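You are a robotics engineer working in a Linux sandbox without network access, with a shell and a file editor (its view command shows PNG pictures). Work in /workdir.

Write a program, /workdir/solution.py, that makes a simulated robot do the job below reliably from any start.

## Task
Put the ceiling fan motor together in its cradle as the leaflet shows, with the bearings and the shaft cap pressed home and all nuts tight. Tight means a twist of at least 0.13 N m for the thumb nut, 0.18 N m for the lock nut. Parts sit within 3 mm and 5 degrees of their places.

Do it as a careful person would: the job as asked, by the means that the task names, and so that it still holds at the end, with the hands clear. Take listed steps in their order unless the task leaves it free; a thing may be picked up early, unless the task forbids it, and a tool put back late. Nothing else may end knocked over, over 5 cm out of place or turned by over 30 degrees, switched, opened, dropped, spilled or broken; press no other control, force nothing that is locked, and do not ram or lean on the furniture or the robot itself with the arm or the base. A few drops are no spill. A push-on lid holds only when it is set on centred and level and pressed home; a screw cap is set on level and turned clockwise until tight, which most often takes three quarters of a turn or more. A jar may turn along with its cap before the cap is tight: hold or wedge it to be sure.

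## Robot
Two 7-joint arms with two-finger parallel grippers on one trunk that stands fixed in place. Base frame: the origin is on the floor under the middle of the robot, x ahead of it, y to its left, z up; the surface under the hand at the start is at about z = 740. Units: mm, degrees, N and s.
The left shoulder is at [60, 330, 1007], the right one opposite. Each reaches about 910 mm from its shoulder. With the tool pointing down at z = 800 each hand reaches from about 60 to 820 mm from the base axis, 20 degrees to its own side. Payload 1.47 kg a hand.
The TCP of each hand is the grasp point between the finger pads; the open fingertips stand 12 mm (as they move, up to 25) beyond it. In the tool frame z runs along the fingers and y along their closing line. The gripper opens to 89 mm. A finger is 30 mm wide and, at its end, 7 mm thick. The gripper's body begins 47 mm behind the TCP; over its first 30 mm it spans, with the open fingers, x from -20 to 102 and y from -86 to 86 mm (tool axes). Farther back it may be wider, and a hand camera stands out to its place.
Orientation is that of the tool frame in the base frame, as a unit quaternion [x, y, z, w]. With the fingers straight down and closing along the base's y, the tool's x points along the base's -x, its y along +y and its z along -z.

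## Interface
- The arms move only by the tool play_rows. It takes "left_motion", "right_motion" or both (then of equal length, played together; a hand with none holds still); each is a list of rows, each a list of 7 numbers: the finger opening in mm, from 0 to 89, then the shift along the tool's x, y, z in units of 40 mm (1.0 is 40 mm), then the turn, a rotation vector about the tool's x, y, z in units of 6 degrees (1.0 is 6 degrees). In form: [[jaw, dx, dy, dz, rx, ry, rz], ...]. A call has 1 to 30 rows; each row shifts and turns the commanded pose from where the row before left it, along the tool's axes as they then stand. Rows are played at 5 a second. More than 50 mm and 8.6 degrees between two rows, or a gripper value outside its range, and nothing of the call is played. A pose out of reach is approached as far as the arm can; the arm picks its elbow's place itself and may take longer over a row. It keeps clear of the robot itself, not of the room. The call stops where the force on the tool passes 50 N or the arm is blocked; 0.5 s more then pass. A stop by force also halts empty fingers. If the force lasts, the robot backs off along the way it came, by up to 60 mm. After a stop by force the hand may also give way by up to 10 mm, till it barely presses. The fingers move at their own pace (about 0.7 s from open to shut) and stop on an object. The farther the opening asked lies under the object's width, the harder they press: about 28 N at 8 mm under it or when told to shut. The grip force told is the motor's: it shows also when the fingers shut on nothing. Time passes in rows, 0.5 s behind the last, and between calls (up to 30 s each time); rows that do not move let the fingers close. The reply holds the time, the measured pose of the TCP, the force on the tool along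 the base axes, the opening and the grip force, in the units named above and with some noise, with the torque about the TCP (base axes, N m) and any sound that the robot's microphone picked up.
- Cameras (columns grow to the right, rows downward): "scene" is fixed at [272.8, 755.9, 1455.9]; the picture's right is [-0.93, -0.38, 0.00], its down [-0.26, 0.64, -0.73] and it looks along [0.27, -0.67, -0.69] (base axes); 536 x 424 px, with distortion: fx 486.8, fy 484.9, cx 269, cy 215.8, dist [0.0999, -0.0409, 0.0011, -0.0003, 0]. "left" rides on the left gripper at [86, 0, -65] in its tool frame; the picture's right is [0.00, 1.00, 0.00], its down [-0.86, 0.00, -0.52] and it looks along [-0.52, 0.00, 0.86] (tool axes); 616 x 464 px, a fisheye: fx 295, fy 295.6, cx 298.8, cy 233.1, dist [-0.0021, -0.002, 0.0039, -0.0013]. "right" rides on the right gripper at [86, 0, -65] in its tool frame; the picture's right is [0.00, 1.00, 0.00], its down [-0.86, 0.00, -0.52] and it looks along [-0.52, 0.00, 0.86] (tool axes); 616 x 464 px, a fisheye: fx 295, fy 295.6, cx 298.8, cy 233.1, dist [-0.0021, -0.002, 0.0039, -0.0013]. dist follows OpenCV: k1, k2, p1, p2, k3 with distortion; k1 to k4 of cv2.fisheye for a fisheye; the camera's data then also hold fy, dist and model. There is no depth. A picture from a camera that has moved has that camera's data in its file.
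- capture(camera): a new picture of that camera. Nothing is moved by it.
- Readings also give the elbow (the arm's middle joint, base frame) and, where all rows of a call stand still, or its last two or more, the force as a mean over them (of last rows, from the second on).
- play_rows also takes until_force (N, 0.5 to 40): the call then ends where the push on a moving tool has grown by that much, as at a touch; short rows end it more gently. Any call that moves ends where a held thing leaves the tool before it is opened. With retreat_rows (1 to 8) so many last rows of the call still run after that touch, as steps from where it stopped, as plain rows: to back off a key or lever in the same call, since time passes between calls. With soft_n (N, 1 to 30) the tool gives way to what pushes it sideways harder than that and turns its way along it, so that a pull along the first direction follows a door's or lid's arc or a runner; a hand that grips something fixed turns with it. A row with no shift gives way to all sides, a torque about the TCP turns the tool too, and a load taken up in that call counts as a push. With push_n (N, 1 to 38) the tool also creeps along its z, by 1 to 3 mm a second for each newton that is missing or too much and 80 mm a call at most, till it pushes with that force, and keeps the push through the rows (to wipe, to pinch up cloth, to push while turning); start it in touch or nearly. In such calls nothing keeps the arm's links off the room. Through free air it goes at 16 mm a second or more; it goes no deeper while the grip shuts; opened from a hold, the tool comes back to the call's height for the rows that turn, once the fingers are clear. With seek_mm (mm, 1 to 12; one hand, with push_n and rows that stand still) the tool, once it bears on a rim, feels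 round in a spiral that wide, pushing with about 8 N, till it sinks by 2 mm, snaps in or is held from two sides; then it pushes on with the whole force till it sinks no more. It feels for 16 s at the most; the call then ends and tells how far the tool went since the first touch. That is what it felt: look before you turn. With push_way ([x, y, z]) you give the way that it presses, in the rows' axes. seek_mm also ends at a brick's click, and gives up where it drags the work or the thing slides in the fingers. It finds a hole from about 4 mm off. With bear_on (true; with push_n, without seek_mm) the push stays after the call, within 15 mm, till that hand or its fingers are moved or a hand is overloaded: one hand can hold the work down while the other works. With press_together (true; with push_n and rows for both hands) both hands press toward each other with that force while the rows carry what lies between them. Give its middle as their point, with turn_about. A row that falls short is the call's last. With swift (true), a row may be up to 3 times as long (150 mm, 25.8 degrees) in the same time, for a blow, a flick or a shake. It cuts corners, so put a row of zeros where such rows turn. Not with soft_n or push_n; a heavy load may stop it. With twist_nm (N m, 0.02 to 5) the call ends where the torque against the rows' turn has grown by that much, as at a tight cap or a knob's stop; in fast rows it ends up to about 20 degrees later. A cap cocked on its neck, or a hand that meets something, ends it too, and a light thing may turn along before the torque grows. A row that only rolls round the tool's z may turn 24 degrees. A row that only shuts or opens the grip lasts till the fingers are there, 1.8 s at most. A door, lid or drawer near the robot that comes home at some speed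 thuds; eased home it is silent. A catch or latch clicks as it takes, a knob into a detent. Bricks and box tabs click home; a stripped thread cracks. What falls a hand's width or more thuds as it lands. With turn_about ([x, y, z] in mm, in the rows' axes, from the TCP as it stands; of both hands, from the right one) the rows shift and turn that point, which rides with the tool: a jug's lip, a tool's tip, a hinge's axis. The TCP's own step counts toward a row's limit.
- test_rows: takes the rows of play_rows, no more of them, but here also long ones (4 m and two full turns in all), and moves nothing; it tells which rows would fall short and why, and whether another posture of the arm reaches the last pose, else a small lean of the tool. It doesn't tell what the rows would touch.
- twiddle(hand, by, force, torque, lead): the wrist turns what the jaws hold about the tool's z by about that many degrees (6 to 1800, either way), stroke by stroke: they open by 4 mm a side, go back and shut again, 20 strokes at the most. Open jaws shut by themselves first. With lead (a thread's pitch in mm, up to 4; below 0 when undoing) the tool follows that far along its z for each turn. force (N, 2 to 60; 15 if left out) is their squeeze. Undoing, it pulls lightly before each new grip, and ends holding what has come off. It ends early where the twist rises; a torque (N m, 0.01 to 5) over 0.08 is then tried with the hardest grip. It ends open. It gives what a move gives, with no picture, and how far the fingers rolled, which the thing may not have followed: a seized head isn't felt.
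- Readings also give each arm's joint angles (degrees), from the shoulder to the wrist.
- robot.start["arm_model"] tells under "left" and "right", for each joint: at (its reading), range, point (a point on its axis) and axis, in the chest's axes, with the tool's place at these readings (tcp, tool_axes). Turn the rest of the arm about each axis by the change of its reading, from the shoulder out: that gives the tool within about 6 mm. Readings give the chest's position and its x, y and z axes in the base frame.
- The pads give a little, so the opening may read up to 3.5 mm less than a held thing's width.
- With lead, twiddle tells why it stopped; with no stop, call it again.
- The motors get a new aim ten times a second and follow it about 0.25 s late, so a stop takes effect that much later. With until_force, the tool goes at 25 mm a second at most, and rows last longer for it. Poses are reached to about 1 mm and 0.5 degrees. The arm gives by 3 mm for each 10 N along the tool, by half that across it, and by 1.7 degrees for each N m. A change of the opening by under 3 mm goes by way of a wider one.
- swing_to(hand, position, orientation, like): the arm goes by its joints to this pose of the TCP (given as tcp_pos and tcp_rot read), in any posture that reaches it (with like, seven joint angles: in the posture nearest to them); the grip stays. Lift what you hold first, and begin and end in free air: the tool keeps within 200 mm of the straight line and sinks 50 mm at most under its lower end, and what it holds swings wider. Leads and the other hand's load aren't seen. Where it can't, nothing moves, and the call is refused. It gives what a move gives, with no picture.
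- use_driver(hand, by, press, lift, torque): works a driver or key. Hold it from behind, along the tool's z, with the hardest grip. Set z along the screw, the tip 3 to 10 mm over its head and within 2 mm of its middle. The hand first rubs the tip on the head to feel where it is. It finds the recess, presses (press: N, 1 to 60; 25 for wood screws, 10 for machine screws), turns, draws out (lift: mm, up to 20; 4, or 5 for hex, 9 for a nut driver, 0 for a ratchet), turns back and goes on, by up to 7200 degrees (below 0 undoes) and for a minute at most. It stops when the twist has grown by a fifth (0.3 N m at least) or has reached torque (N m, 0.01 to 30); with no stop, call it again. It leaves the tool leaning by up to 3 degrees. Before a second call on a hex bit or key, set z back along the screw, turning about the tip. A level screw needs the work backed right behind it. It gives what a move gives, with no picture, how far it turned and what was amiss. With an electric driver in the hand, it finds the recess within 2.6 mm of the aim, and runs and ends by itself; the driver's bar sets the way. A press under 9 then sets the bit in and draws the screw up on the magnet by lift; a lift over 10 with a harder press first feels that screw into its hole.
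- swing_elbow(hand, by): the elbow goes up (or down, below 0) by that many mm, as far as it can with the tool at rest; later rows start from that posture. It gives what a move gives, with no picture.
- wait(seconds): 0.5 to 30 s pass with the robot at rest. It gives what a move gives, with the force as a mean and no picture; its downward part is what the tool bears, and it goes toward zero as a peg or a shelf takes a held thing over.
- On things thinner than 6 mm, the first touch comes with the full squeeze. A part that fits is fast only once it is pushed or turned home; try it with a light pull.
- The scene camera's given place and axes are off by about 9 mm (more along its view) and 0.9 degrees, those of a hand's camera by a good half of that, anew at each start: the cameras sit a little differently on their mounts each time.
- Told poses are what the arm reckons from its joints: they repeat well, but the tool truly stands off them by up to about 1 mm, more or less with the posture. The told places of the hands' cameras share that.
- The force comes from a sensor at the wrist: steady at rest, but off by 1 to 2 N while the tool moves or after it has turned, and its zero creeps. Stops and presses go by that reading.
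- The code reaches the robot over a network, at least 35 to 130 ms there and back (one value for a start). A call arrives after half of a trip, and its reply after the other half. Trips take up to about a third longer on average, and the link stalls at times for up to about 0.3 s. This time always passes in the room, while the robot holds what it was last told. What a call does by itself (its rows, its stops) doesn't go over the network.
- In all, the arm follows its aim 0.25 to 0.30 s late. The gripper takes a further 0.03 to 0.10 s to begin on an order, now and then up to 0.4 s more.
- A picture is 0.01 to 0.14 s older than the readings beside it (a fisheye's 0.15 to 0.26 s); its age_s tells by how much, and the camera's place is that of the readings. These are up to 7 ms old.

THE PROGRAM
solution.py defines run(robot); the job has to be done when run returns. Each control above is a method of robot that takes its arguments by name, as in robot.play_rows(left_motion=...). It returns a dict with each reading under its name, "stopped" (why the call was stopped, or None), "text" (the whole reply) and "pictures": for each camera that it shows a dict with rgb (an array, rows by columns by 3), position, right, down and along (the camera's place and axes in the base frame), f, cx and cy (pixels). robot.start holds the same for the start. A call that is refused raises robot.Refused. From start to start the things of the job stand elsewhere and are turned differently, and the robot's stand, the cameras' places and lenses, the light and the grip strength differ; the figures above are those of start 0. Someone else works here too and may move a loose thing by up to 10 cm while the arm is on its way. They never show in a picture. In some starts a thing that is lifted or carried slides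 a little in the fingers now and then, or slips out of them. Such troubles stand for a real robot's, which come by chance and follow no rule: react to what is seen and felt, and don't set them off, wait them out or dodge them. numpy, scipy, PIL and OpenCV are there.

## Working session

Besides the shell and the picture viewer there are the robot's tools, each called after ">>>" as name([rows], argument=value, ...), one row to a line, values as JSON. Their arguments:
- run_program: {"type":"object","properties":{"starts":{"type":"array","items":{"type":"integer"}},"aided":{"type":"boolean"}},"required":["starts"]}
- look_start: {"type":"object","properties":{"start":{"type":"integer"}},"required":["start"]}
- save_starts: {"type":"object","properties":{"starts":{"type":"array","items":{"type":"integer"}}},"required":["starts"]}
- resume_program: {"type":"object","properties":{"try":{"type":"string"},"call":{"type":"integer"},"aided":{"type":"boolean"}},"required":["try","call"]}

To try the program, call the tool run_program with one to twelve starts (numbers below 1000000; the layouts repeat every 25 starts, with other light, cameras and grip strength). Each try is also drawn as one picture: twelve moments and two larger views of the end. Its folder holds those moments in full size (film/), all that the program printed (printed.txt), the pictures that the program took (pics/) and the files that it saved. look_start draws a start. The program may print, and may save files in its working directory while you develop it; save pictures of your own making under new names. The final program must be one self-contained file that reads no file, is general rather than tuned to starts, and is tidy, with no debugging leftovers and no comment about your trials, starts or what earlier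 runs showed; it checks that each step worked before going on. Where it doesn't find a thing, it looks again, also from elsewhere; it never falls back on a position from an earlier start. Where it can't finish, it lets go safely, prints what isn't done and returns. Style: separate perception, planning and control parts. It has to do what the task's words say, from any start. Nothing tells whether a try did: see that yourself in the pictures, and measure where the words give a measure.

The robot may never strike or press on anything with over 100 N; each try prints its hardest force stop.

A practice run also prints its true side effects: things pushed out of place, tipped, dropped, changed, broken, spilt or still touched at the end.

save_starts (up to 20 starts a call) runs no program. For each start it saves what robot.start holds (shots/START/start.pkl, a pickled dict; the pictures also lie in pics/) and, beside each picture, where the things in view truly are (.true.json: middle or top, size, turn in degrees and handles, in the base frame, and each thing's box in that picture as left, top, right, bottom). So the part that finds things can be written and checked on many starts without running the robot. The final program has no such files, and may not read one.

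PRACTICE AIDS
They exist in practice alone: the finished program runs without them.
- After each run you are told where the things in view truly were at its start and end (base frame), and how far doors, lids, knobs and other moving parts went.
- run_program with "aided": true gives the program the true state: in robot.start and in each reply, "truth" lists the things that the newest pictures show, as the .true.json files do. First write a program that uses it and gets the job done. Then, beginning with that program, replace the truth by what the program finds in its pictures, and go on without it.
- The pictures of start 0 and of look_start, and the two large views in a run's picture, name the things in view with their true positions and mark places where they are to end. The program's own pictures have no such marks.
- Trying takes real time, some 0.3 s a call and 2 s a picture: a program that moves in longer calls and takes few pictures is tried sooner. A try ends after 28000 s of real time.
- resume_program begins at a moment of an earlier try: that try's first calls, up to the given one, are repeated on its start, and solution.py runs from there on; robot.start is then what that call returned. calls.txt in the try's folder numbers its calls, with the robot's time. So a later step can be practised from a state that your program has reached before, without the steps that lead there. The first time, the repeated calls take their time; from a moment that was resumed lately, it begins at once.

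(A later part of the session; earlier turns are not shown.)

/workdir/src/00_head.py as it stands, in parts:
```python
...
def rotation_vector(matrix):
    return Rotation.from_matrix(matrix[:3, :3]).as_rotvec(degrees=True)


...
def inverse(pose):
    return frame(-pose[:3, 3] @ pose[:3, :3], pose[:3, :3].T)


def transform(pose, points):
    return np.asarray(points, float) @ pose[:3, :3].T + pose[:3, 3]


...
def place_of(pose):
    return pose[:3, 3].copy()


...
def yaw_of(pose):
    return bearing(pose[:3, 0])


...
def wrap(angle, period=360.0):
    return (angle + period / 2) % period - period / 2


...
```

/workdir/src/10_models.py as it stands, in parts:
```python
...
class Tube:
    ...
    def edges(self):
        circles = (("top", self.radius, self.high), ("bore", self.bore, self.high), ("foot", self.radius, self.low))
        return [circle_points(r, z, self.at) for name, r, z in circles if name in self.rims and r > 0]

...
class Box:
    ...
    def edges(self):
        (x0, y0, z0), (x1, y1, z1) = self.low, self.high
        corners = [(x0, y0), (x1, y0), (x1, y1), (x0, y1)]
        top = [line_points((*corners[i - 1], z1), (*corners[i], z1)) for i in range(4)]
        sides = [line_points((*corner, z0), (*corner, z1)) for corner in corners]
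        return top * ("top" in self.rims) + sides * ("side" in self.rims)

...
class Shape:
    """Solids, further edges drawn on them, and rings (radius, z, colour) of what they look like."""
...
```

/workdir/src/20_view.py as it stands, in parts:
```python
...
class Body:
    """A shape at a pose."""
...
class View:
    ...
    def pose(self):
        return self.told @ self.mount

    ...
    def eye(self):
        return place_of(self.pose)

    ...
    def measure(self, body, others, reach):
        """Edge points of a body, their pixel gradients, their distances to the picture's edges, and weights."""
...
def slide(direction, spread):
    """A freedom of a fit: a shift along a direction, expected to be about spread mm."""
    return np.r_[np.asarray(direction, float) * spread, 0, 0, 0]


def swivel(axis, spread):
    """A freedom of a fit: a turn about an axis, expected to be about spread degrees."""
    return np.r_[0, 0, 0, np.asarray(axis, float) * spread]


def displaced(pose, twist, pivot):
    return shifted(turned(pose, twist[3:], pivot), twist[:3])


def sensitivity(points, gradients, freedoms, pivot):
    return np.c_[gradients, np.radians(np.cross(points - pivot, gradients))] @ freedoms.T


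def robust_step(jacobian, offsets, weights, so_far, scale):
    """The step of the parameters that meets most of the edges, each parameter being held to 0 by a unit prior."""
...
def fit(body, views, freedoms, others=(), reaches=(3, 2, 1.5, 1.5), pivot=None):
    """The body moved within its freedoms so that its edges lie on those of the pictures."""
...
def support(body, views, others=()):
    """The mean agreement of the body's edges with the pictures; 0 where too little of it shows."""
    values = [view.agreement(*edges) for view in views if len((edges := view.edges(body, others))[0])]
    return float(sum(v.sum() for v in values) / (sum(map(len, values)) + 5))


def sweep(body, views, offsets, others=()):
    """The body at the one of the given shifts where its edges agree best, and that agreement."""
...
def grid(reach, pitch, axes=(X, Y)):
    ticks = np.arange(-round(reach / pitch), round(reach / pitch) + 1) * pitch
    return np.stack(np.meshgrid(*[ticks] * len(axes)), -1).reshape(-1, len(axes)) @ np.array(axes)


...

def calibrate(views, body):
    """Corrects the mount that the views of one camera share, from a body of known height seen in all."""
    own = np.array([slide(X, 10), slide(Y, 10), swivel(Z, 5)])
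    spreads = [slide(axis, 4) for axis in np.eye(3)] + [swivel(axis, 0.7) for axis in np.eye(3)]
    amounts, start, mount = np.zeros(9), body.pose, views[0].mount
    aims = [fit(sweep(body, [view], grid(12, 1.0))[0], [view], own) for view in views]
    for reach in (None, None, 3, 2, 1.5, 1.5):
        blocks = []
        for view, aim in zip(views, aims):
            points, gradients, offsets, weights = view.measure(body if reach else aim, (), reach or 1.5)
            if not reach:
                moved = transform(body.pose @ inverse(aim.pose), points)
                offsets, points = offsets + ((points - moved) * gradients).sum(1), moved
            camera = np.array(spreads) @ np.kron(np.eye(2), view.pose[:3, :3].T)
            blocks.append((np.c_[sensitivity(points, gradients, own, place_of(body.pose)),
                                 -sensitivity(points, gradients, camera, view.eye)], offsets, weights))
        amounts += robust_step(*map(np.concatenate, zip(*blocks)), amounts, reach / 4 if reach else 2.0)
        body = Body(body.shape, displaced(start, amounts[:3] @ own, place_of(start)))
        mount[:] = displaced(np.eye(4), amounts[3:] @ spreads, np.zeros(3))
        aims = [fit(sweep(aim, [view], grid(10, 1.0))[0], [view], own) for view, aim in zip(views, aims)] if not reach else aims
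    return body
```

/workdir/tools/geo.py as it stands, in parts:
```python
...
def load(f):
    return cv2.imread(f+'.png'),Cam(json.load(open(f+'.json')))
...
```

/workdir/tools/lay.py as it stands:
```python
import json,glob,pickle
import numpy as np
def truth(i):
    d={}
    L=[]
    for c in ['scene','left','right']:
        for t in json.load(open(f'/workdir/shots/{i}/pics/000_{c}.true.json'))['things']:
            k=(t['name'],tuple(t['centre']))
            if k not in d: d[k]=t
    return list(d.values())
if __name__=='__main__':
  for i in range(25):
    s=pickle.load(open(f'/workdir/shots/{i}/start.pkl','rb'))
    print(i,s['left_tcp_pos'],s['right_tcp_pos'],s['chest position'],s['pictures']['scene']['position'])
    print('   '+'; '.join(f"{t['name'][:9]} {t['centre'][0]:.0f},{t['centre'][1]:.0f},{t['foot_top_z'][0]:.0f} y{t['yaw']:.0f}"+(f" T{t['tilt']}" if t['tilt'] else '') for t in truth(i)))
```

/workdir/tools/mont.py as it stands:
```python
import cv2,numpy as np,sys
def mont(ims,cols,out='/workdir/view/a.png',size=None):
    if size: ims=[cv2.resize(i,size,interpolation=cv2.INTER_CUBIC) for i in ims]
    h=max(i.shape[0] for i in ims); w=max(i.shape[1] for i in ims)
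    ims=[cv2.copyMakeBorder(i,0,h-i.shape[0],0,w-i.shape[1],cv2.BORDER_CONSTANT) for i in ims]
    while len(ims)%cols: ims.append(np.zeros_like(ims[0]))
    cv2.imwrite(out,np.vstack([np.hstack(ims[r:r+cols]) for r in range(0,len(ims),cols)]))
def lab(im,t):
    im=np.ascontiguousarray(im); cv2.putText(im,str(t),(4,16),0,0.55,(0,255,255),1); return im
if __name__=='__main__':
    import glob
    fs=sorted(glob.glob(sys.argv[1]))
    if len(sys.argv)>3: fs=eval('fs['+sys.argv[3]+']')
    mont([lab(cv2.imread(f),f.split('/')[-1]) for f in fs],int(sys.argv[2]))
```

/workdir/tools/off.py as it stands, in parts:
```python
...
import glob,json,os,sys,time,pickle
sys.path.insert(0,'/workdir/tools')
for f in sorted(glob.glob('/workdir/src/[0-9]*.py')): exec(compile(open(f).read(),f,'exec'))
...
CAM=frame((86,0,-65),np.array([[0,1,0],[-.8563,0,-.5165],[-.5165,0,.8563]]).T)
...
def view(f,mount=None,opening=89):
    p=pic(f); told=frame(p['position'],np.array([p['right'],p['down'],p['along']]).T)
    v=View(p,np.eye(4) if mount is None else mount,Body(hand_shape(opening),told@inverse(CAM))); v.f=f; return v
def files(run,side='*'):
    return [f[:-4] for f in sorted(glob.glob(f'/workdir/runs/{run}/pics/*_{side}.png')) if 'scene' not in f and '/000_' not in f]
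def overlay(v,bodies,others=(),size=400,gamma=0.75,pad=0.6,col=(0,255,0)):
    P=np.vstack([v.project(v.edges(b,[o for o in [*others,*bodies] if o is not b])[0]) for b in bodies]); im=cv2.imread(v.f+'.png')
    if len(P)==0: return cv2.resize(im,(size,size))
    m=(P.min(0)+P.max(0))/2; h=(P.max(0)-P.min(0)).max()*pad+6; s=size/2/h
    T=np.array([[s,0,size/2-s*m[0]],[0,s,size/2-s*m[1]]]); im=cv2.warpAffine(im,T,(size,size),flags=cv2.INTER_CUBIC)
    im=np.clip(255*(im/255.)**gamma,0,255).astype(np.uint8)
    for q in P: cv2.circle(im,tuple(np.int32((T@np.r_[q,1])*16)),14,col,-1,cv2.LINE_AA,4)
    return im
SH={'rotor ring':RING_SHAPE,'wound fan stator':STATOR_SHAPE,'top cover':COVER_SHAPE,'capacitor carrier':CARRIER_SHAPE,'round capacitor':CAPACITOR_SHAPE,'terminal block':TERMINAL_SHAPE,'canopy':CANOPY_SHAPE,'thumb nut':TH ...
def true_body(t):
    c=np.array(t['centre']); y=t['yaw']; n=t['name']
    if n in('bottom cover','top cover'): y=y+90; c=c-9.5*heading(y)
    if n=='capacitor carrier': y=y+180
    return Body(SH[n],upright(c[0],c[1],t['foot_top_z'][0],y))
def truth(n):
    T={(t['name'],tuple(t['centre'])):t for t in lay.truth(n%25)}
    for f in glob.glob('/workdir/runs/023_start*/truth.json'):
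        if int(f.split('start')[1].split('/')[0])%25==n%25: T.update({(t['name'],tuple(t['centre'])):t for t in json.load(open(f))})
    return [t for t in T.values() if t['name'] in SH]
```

View /workdir/view/a.png

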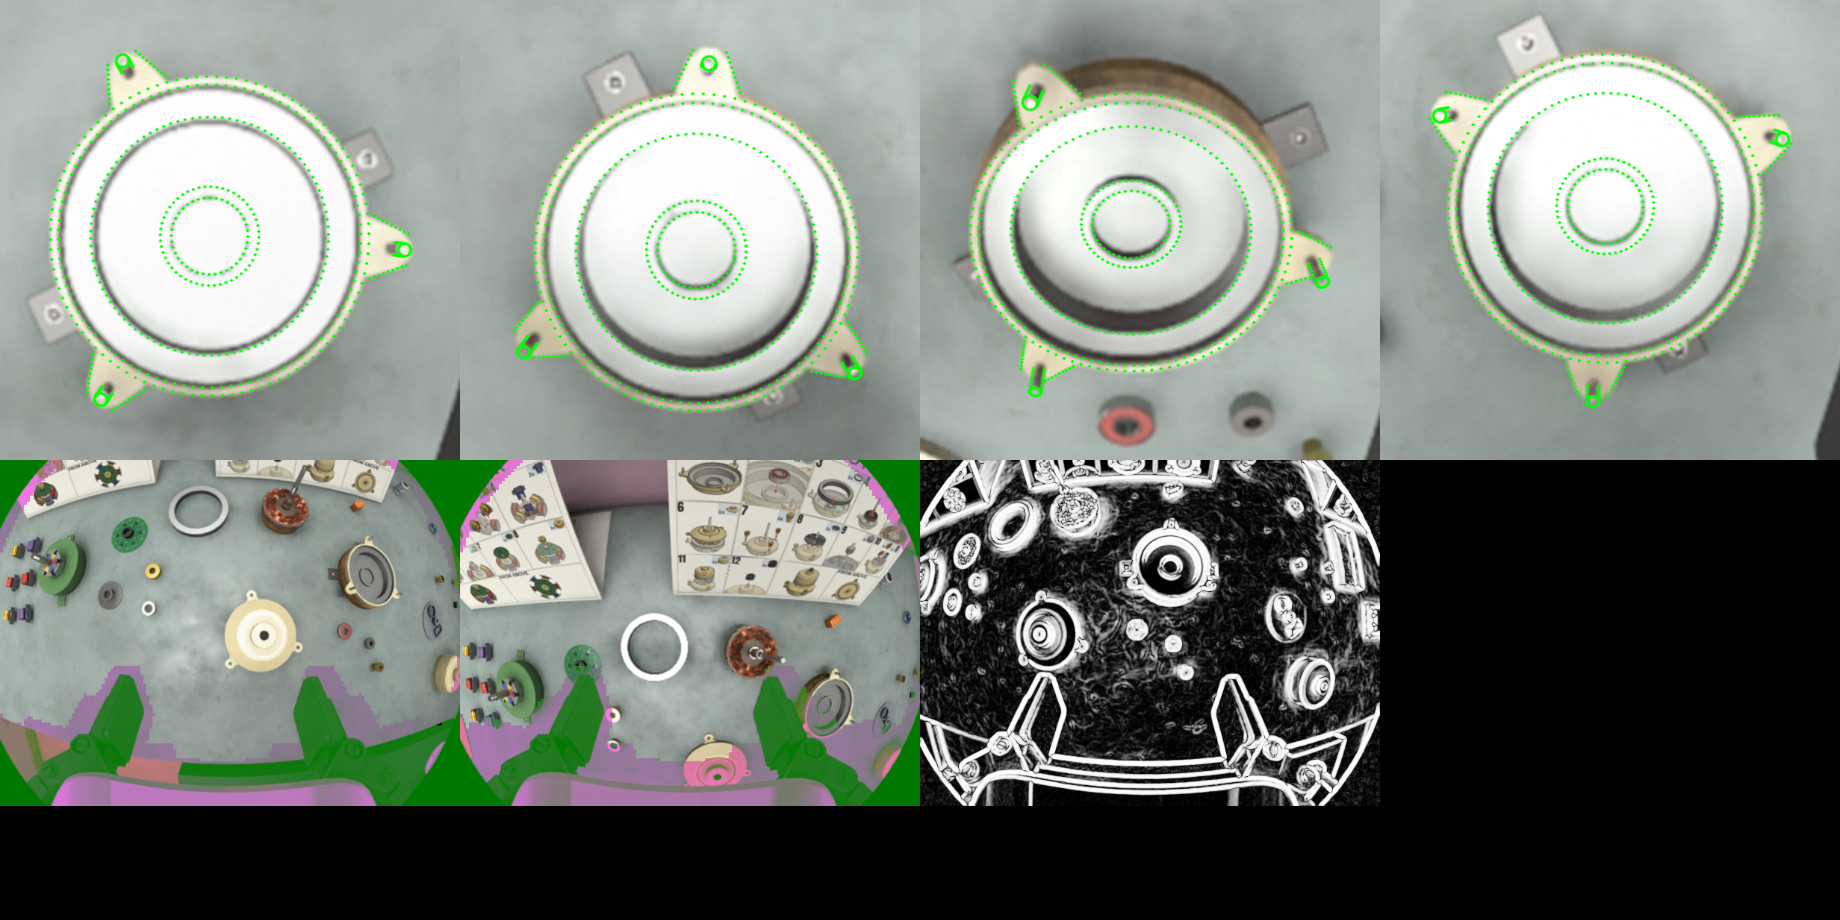

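```bash
cd /workdir; cat > /tmp/t2.py <<'EOF'
import sys; sys.path.insert(0,'/workdir/tools')
from off import *
T=truth(0); B0=[true_body(t) for t in T if t['name']=='bottom cover'][0]
M={}; VV=[]
for side in('left','right'):
    m=np.eye(4); V=[view(f,m) for r in('004','005') for f in files(r+'_start0',side)]
    W=[v for v in V if np.linalg.norm(v.eye-place_of(B0.pose))<380 and len(v.edges(B0)[0])>380]
    B=calibrate(W,B0); print(side,len(W),place_of(B.pose),place_of(m),rotation_vector(m),[round(support(B,[v]),2) for v in W]); M[side]=m; VV+=V
pickle.dump(M,open('/workdir/view/mount0.pkl','wb'))
ims=[]; seen=set()
for t in T:
    if t['name'] in seen: continue
    seen.add(t['name']); b=true_body(t); c=np.array(t['centre'])
    n=[len(v.edges(b)[0]) for v in VV]
    L=sorted([v for v,k in zip(VV,n) if k>0.7*max(n) and (v.eye-c)[2]<0.93*np.linalg.norm(v.eye-c)],key=lambda v:np.linalg.norm(v.eye-c))
    v=L[0]; f=fit(sweep(b,[v],grid(4,0.5))[0],[v],[slide(X,3),slide(Y,3),swivel(Z,3)]); print(t['name'],v.f[14:],place_of(f.pose)-place_of(b.pose),round(wrap(yaw_of(f.pose)-yaw_of(b.pose)),1),round(support(f,[v]),2))
    ims.append(overlay(v,[f],size=380,pad=0.55))
mont(ims,5)
EOF
python3 /tmp/t2.py
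```

```text
left 17 [581.72  69.75 748.  ] [-2.09 -2.08  0.73] [-0.1  -0.08 -0.43] [0.65, 0.37, 0.66, 0.73, 0.71, 0.76, 0.71, 0.65, 0.7, 0.71, 0.72, 0.72, 0.69, 0.7, 0.64, 0.61, 0.64]
right 2 [580.43  71.52 748.  ] [-0.63 -2.3   0.18] [-0.18  0.26 -0.79] [0.74, 0.79]
rotor ring 005_start0/pics/026_left [-0.38  1.13  0.  ] -0.0 0.85
wound fan stator 005_start0/pics/036_left [ 0.78 -0.54  0.  ] -0.0 0.55
top cover 004_start0/pics/073_left [-1.63 -0.47  0.  ] -0.2 0.83
capacitor carrier 004_start0/pics/081_left [ 0.58 -0.5   0.  ] -0.4 0.65
round capacitor 005_start0/pics/054_right [0.89 2.7  0.  ] -0.0 0.75
terminal block 005_start0/pics/054_right [-0.16  2.14  0.  ] -0.1 0.77
canopy 004_start0/pics/099_right [-1.4   0.48  0.  ] 0.0 0.67
thumb nut 004_start0/pics/085_left [-1.65 -1.2   0.  ] -0.0 0.75
red bearing 005_start0/pics/045_left [-1.03  0.26  0.  ] 0.0 0.68
blue bearing 005_start0/pics/056_right [-3.84  3.29  0.  ] -0.0 0.79
lock nut 004_start0/pics/056_left [-0.82 -2.86  0.  ] 0.0 0.62
shaft cap 005_start0/pics/056_right [-5.8   1.81  0.  ] -0.0 0.76
bottom cover 005_start0/pics/049_left [-0.19  0.34  0.  ] 0.1 0.65
```

View /workdir/view/a.png

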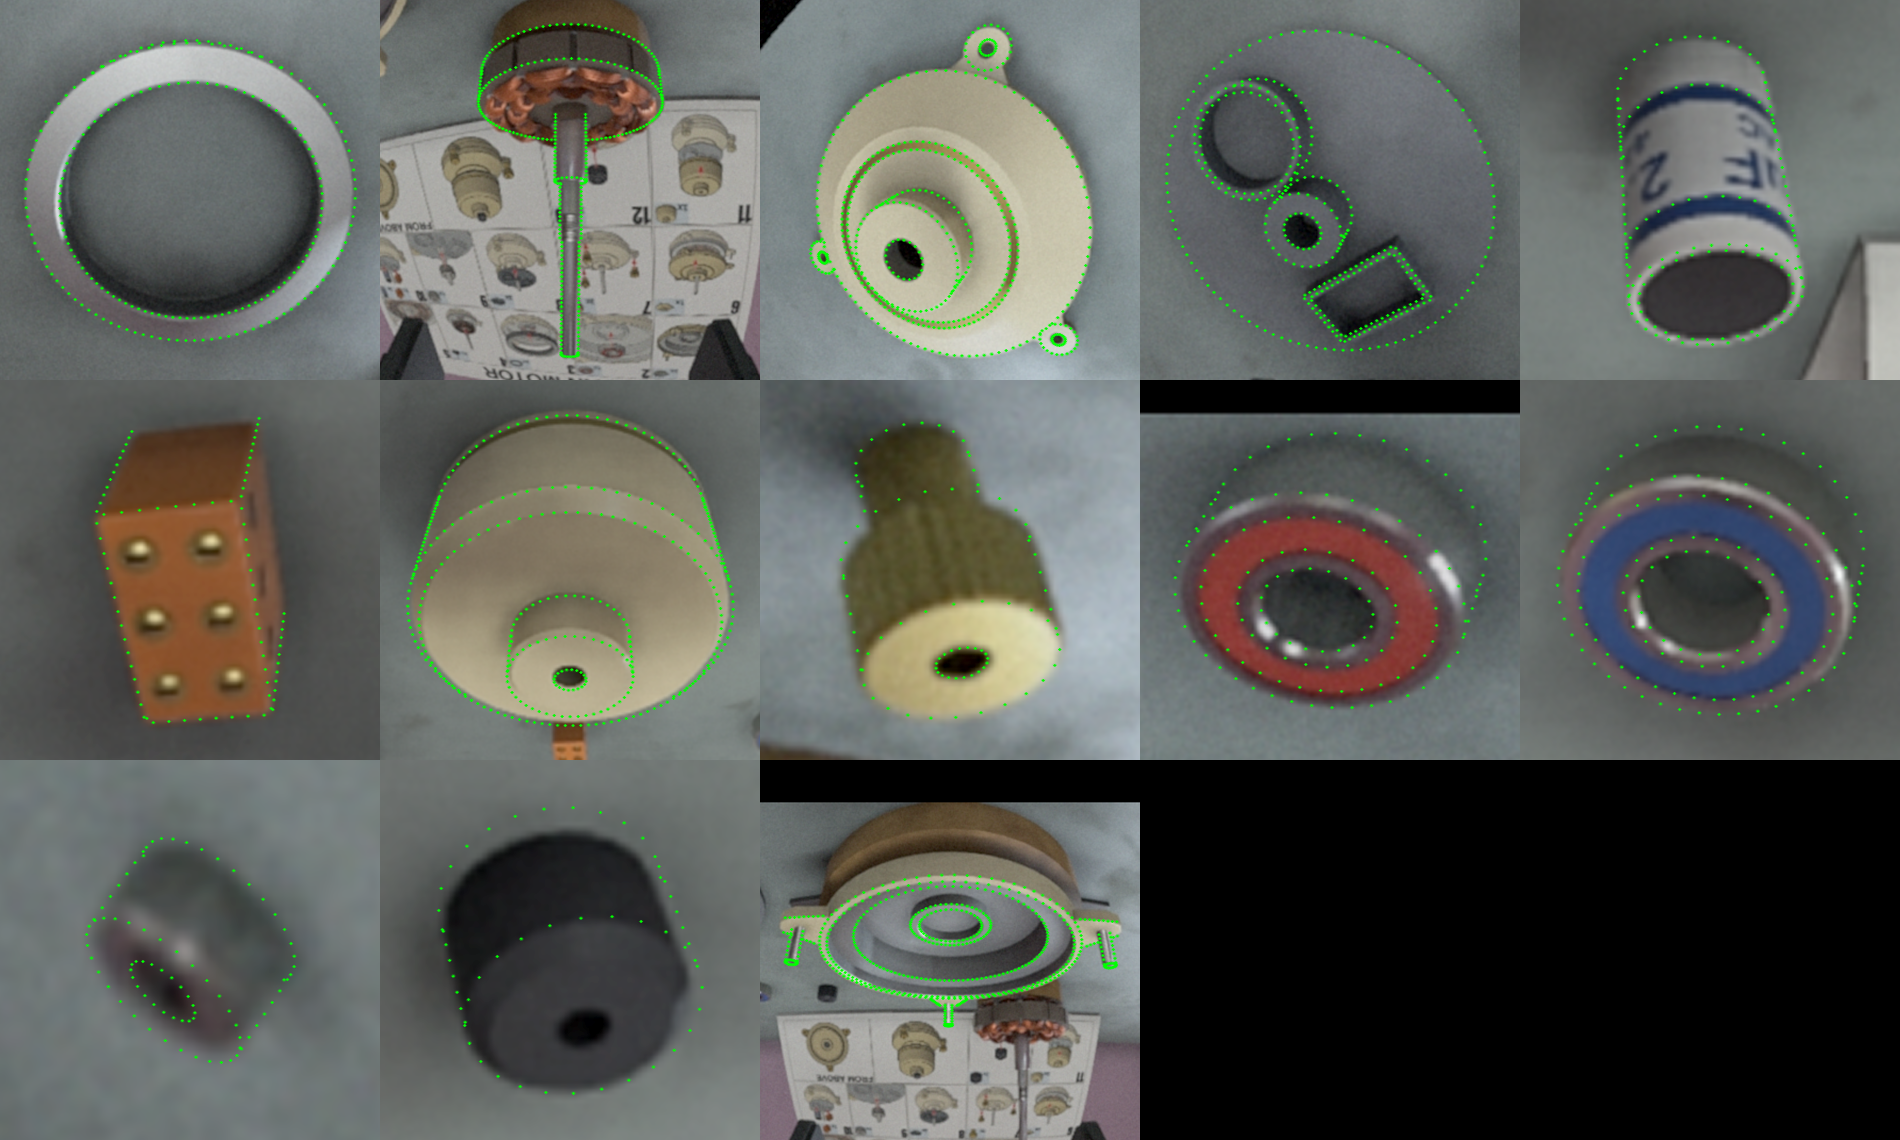

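```bash
cd /workdir/src && python3 - <<'EOF'
s=open('20_view.py').read()
i=s.index('def calibrate')
s=s[:i]+'''ON_TABLE = [slide(X, 5), slide(Y, 5), swivel(Z, 5)]


def calibrate(views, bodies, reaches=(12, 4, 2, 1.5, 1.5)):
    """Corrects the mount that the views of one camera share, from upright bodies at known heights.

    With a long reach, each view first finds the body on its own. Returns the bodies as placed anew.
    """
    own = np.array(ON_TABLE)
    spreads = np.array([slide(axis, 5) for axis in np.eye(3)] + [swivel(axis, 0.6) for axis in np.eye(3)])
    mount, starts = views[0].mount, [body.pose for body in bodies]
    amounts = np.zeros(6 + 3 * len(bodies))
    amounts[:6] = np.r_[place_of(mount), rotation_vector(mount)] / spreads.diagonal()
    for reach in reaches:
        blocks = []
        for view in views:
            camera = spreads @ np.kron(np.eye(2), view.pose[:3, :3].T)
            for index, body in enumerate(bodies):
                aim = body if reach <= 3 else fit(sweep(body, [view], grid(2 * reach, 1.5))[0], [view], own)
                points, gradients, offsets, weights = view.measure(aim, (), min(reach, 2))
                moved = transform(body.pose @ inverse(aim.pose), points)
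                jacobian = np.zeros((len(points), len(amounts)))
                jacobian[:, :6] = -sensitivity(moved, gradients, camera, view.eye)
                jacobian[:, 6 + 3 * index:9 + 3 * index] = sensitivity(moved, gradients, own, place_of(body.pose))
                blocks.append((jacobian, offsets + ((points - moved) * gradients).sum(1), weights))
        amounts += robust_step(*map(np.concatenate, zip(*blocks)), amounts, reach / 4)
        mount[:] = displaced(np.eye(4), amounts[:6] @ spreads, np.zeros(3))
        bodies = [Body(body.shape, displaced(start, row @ own, place_of(start)))
                  for body, start, row in zip(bodies, starts, amounts[6:].reshape(-1, 3))]
    return bodies
'''
open('20_view.py','w').write(s)
EOF
cd /workdir; cat > /tmp/t1.py <<'EOF'
import sys; sys.path.insert(0,'/workdir/tools')
from off import *
OUT={}
def eff(m): return np.concatenate([transform(CAM@m@inverse(CAM),p)-p for p in ([0,0,25.],[40,0,120.])])
for n in range(112,120):
    T=truth(n); b=[true_body(t) for t in T if t['name']=='bottom cover']; R={}
    for side in('left','right'):
        t0=time.time(); m=np.eye(4); V=[view(f,m) for f in files(f'023_start{n}',side)]; t1=time.time()
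        B=calibrate(V[4:],b); m1=m.copy()
        A=[fit(sweep(true_body(t),V,grid(5,1))[0],V,ON_TABLE) for t in T]
        A=calibrate(V,A,(2,1.5,1.5,1.5)); E=np.array([place_of(a.pose)-place_of(true_body(t).pose) for a,t in zip(A,T)])[:,:2]
        print(n,side[0],'cover',place_of(m1),rotation_vector(m1),'all',place_of(m),rotation_vector(m),'diff',eff(m)-eff(m1),'err',np.median(E,0),np.median(abs(E-np.median(E,0)),0),'%.1f'%(time.time()-t1))
        OUT[n,side]=(m.copy(),[(t['name'],a.pose) for a,t in zip(A,T)])
pickle.dump(OUT,open('/workdir/view/cal.pkl','wb'))
EOF
python3 /tmp/t1.py
```

```text
112 l cover [ 2.15 -3.   -4.29] [-0.66  0.07 -0.02] all [ 4.26  0.91 -5.53] [ 0.17 -0.35 -0.43] diff [-1.41  1.42 -1.83 -0.03  0.36 -2.41] err [ 1.11 -0.71] [0.31 0.33] 2.1
112 r cover [ 2.37 -1.73  1.41] [-0.79 -0.2   0.23] all [2.66 0.6  0.14] [-0.28 -0.24 -0.27] diff [-0.55  0.45 -1.51  0.31 -0.32 -1.87] err [ 0.41 -0.39] [0.3  0.31] 2.0
113 l cover [ 4.17 -5.63  5.33] [-0.41  0.64  0.22] all [ 5.51 -3.67  4.68] [0.   0.36 0.23] diff [-0.7   0.76 -0.94 -0.    0.48 -1.22] err [ 0.77 -0.89] [0.17 0.23] 2.1
113 r cover [  4.05  -2.81 -10.97] [ 0.07 -0.02 -0.17] all [  5.11  -0.88 -12.54] [ 0.49 -0.22  0.15] diff [-0.18  0.5  -1.71  0.52  0.75 -2.01] err [ 0.1  -1.15] [0.26 0.23] 2.1
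114 l cover [ 2.85 -1.18  2.84] [-0.9   0.3   0.02] all [3.31 2.04 0.87] [-0.2   0.23 -0.03] diff [-0.65  0.32 -2.3   0.51  0.17 -2.77] err [-0.24  1.1 ] [0.24 0.39] 2.1
114 r cover [ 0.62 -3.26 -7.19] [-0.27  0.2   0.11] all [ 1.26 -1.11 -9.06] [0.19 0.07 0.43] diff [-0.16  0.22 -2.02  0.6   0.55 -2.34] err [0.9 0.5] [0.2  0.34] 2.1
115 l cover [-5.3  -0.03  6.76] [-0.92  0.34  0.2 ] all [-5.02  2.07  6.13] [-0.51  0.31 -0.53] diff [-0.85  0.56 -1.01 -0.18 -0.53 -1.28] err [-0.31  1.1 ] [0.13 0.25] 2.0
115 r cover [-0.89  2.49  3.2 ] [-0.49  0.04  0.02] all [-1.54  3.47  2.19] [-0.26  0.17  0.38] diff [ 0.05 -0.54 -1.02  0.44  0.12 -1.18] err [0.35 0.74] [0.31 0.32] 2.0
116 l cover [-5.18  1.42  4.46] [-0.8   0.42  0.35] all [-3.68  4.98  3.05] [-0.05  0.11  0.07] diff [-1.15  0.98 -1.9   0.1   0.25 -2.41] err [-0.32 -1.02] [0.31 0.2 ] 2.0
116 r cover [ 2.01 -3.49 -5.86] [ 0.23  0.09 -0.06] all [ 2.33 -1.37 -8.35] [0.73 0.03 0.07] diff [ 0.26  0.13 -2.48  1.09  0.26 -2.84] err [0.53 1.1 ] [0.55 0.49] 2.0
117 l cover [ 1.42  1.2  -3.47] [-0.76  0.32  0.06] all [ 1.98  5.   -5.42] [0.02 0.19 0.63] diff [-1.03  0.03 -2.44  0.27  0.73 -2.98] err [-0.2   1.49] [0.45 0.14] 2.2
117 r cover [-3.52  4.5  -2.5 ] [-0.66 -0.1   0.07] all [-2.48  6.39 -4.42] [-0.25 -0.31  0.06] diff [ 0.02  0.6  -2.    0.71  0.37 -2.28] err [0.23 0.64] [0.45 0.21] 2.0
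118 l cover [-0.84  2.07  2.  ] [ 0.63 -0.69 -0.38] all [-0.42  1.24  4.76] [ 0.5  -0.67 -0.46] diff [-0.92  0.5   2.6  -1.14  0.42  2.7 ] err [-0.8 -2.6] [2.41 1.75] 2.1
118 r cover [-3.39 -1.67 -2.36] [-0.68 -0.09 -0.12] all [-3.51  0.97 -3.19] [-0.13 -0.07  0.45] diff [-0.97 -0.36 -1.23 -0.05  0.49 -1.61] err [-0.4 -0.3] [0.3  0.49] 2.0
119 l cover [-2.88 -0.63 -3.29] [-0.91  0.49  0.28] all [-1.3   1.98 -4.55] [-0.35  0.17  0.48] diff [-0.72  0.81 -1.57  0.21  0.76 -1.94] err [-1.06  1.05] [0.32 0.41] 2.0
119 r cover [  2.43  -4.5  -10.65] [-0.23 -0.2   0.1 ] all [  1.98  -3.32 -12.02] [ 0.05 -0.12 -0.12] diff [ 0.13 -0.19 -1.36  0.59 -0.42 -1.55] err [0.51 0.89] [0.3  0.24] 2.1
```

```bash
cd /workdir; cat > tools/tune.py <<'EOF'
import sys; sys.path.insert(0,'/workdir/tools')
from off import *
def tune(sets,names=None,maxd=450):
    """sets: list of (views,[(name,Body)])"""
    acc={}
    for V,A in sets:
        for name,b in A:
            if names and name not in names: continue
            for k,(P,Tn) in enumerate(b.shape.fixed):
                sh=Shape(*b.shape.solids); sh.edges=lambda eye,P=P,Tn=Tn:(P,Tn)
                for v in V:
                    if np.linalg.norm(v.eye-place_of(b.pose))>maxd: continue
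                    p,g,o,w=v.measure(Body(sh,b.pose),[x for _,x in A if x is not b],1.5)
                    if not len(p): continue
                    q=transform(inverse(b.pose),p); idx=np.linalg.norm(q[:,None]-P[None],axis=2).argmin(1); t=Tn[idx]
                    out=np.cross(t,Z)@b.pose[:3,:3].T
                    acc.setdefault((name,k),[]).append(np.c_[(g*out).sum(1),g[:,2],o,w])
    last=None
    for (name,k),L in acc.items():
        D=np.vstack(L); P,Tn=SH[name].fixed[k]
        s=robust_step(D[:,:2],D[:,2],D[:,3],np.zeros(2),0.4); c=P.mean(0); closed=abs(Tn.mean(0)).max()<0.01
        if name!=last: print('\n'+name,end=': '); last=name
        if abs(Tn[0,2])<0.5: print((f"[r{np.linalg.norm(P[0]-c):.1f} z{c[2]:.1f}" if closed else f"[line{np.round(c)}")+f" {s[0]:+.2f} {s[1]:+.2f} w{D[:,3].mean():.2f}]",end=' ')
    print()
if __name__=='__main__':
    OUT=pickle.load(open('/workdir/view/cal.pkl','rb')); sets=[]
    for (n,side),(m,A) in OUT.items():
        if (n,side)==(118,'left'): continue
        V=[view(f,m) for f in files(f'023_start{n}',side)]
        B=calibrate(V,[Body(SH[a],p) for a,p in A],(2,1.5,1.5)); OUT[n,side]=(m,[(a,b.pose) for (a,_),b in zip(A,B)])
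        for v in V: v.colour=None
        sets.append((V,[(a,b) for (a,_),b in zip(A,B)]))
    pickle.dump(OUT,open('/workdir/view/cal.pkl','wb'))
    tune(sets)
EOF
time python3 tools/tune.py
```

```text
rotor ring: [r60.0 z16.0 -0.35 -0.33 w0.85] [r47.2 z16.0 -0.12 -0.55 w0.93] [r60.0 z0.0 -0.41 +1.88 w0.84] 
wound fan stator: [r46.0 z30.0 -0.07 +0.28 w0.63] [r46.0 z12.0 -0.21 +0.68 w0.51] [r7.5 z68.0 -0.17 +1.10 w0.36] [r4.0 z150.0 -0.56 +0.06 w0.36] 
top cover: [r64.0 z12.0 +0.62 +0.00 w0.87] [r21.0 z40.0 +0.15 -1.38 w0.65] [r7.7 z40.0 -0.29 +0.57 w0.86] [r21.0 z25.0 +0.55 -0.25 w0.80] [r9.0 z5.0 -0.40 +0.51 w0.63] [r3.2 z5.0 -0.40 +0.11 w0.27] [r9.0 z5.0 -0.42 +1.08 w0.66] [r3.2 z5.0 -0.59 +1.10 w0.24] [r9.0 z5.0 -0.34 +0.63 w0.62] [r3.2 z5.0 -0.51 +0.54 w0.26] [r35.8 z25.0 -0.33 +0.13 w0.71] [r38.7 z25.0 +0.58 +0.29 w0.73] 
capacitor carrier: [r52.0 z3.0 -0.36 +0.97 w0.38] [r11.0 z16.0 +0.02 +0.44 w0.61] [r5.4 z16.0 -0.72 +0.58 w0.71] [r11.0 z3.0 -0.16 +0.90 w0.59] [r16.0 z13.0 -0.42 -1.66 w0.59] [r14.2 z13.0 +0.18 -1.75 w0.66] [r16.0 z3.0 +0.64 +1.17 w0.66] [line[20. -0. 11.] +0.35 -1.51 w0.66] [line[ 28. -16.  11.] +0.53 -1.37 w0.57] [line[37.  0. 11.] +1.04 -0.58 w0.59] [line[28. 16. 11.] +0.55 -1.26 w0.58] [line[18. -0. 11.] -0.90 -1.05 w0.59] [line[ 28. -17.  11.] -0.74 -1.66 w0.56] [line[38.  0. 11.] -0.10 -1.18 w0.61] [line[28. 17. 11.] -0.48 -1.69 w0.58] 
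terminal block: [line[-8.  0. 24.] -0.02 -0.19 w0.69] [line[  0. -15.  24.] +0.03 -0.14 w0.60] [line[ 8.  0. 24.] +0.02 -0.24 w0.63] [line[ 0. 15. 24.] -0.00 -0.06 w0.60] 
thumb nut: [r6.0 z0.0 -0.05 +0.29 w0.66] [r9.5 z25.0 +0.01 -0.37 w0.75] [r2.5 z25.0 -0.22 +0.27 w0.37] [r9.5 z12.0 +0.12 +1.06 w0.43] 
red bearing: [r16.0 z10.0 -0.16 -0.26 w0.82] [r6.2 z10.0 -0.07 -0.37 w0.76] [r16.0 z0.0 -0.03 +0.66 w0.73] [r8.8 z10.0 +0.29 +0.13 w0.80] [r13.0 z10.0 -0.06 -0.04 w0.84] 
lock nut: [r12.0 z14.0 -0.39 -0.66 w0.70] [r5.0 z14.0 -0.29 +0.13 w0.70] [r12.0 z0.0 -0.53 +1.38 w0.71] 
bottom cover: [r64.5 z29.5 +0.34 +0.60 w0.82] [r61.0 z29.5 +0.60 -0.57 w0.91] [r49.0 z22.0 +0.03 -0.91 w0.75] [r21.0 z10.5 -0.19 +0.88 w0.28] [r16.3 z10.5 +0.02 +2.00 w0.66] [r2.5 z46.0 +0.16 +1.29 w0.15] [r2.5 z46.0 +0.09 +0.13 w0.19] [r2.5 z46.0 -0.12 +0.03 w0.18] [line[ 74. -10.  30.] -0.29 -0.05 w0.81] [line[74. 10. 30.] +0.08 -0.90 w0.79] [line[-29.  68.  30.] -0.14 -0.30 w0.80] [line[-45.  59.  30.] +0.19 -0.14 w0.76] [line[-45. -59.  30.] -0.12 -0.14 w0.78] [line[-29. -68.  30.] +0.36 +0.34 w0.81] 
round capacitor: [r13.5 z45.0 -0.02 -0.56 w0.77] [r13.5 z0.0 -0.32 -0.66 w0.32] [r12.0 z45.0 -0.28 -0.16 w0.82] [r13.5 z36.0 -0.27 +0.36 w0.58] [r13.5 z12.0 -0.11 +0.16 w0.39] 
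canopy: [r50.5 z48.0 -0.89 -0.85 w0.89] [r50.5 z0.0 +0.52 -0.27 w0.67] [r46.0 z53.0 -0.54 +0.58 w0.74] [r18.0 z69.0 -0.78 -2.04 w0.55] [r4.6 z69.0 -0.60 +0.23 w0.64] [r18.0 z53.0 -0.09 +0.27 w0.79] 
blue bearing: [r17.5 z11.0 -0.12 -0.28 w0.78] [r7.7 z11.0 +0.00 -0.46 w0.72] [r17.5 z0.0 -0.02 +0.98 w0.74] [r9.5 z11.0 +0.57 -0.24 w0.80] [r15.0 z11.0 -0.48 -0.07 w0.82] 
shaft cap: [r10.0 z14.0 -0.26 -1.65 w0.71] [r10.0 z0.0 -0.46 +0.84 w0.88] 
real	0m31.774s
user	0m36.651s
sys	0m0.907s
```

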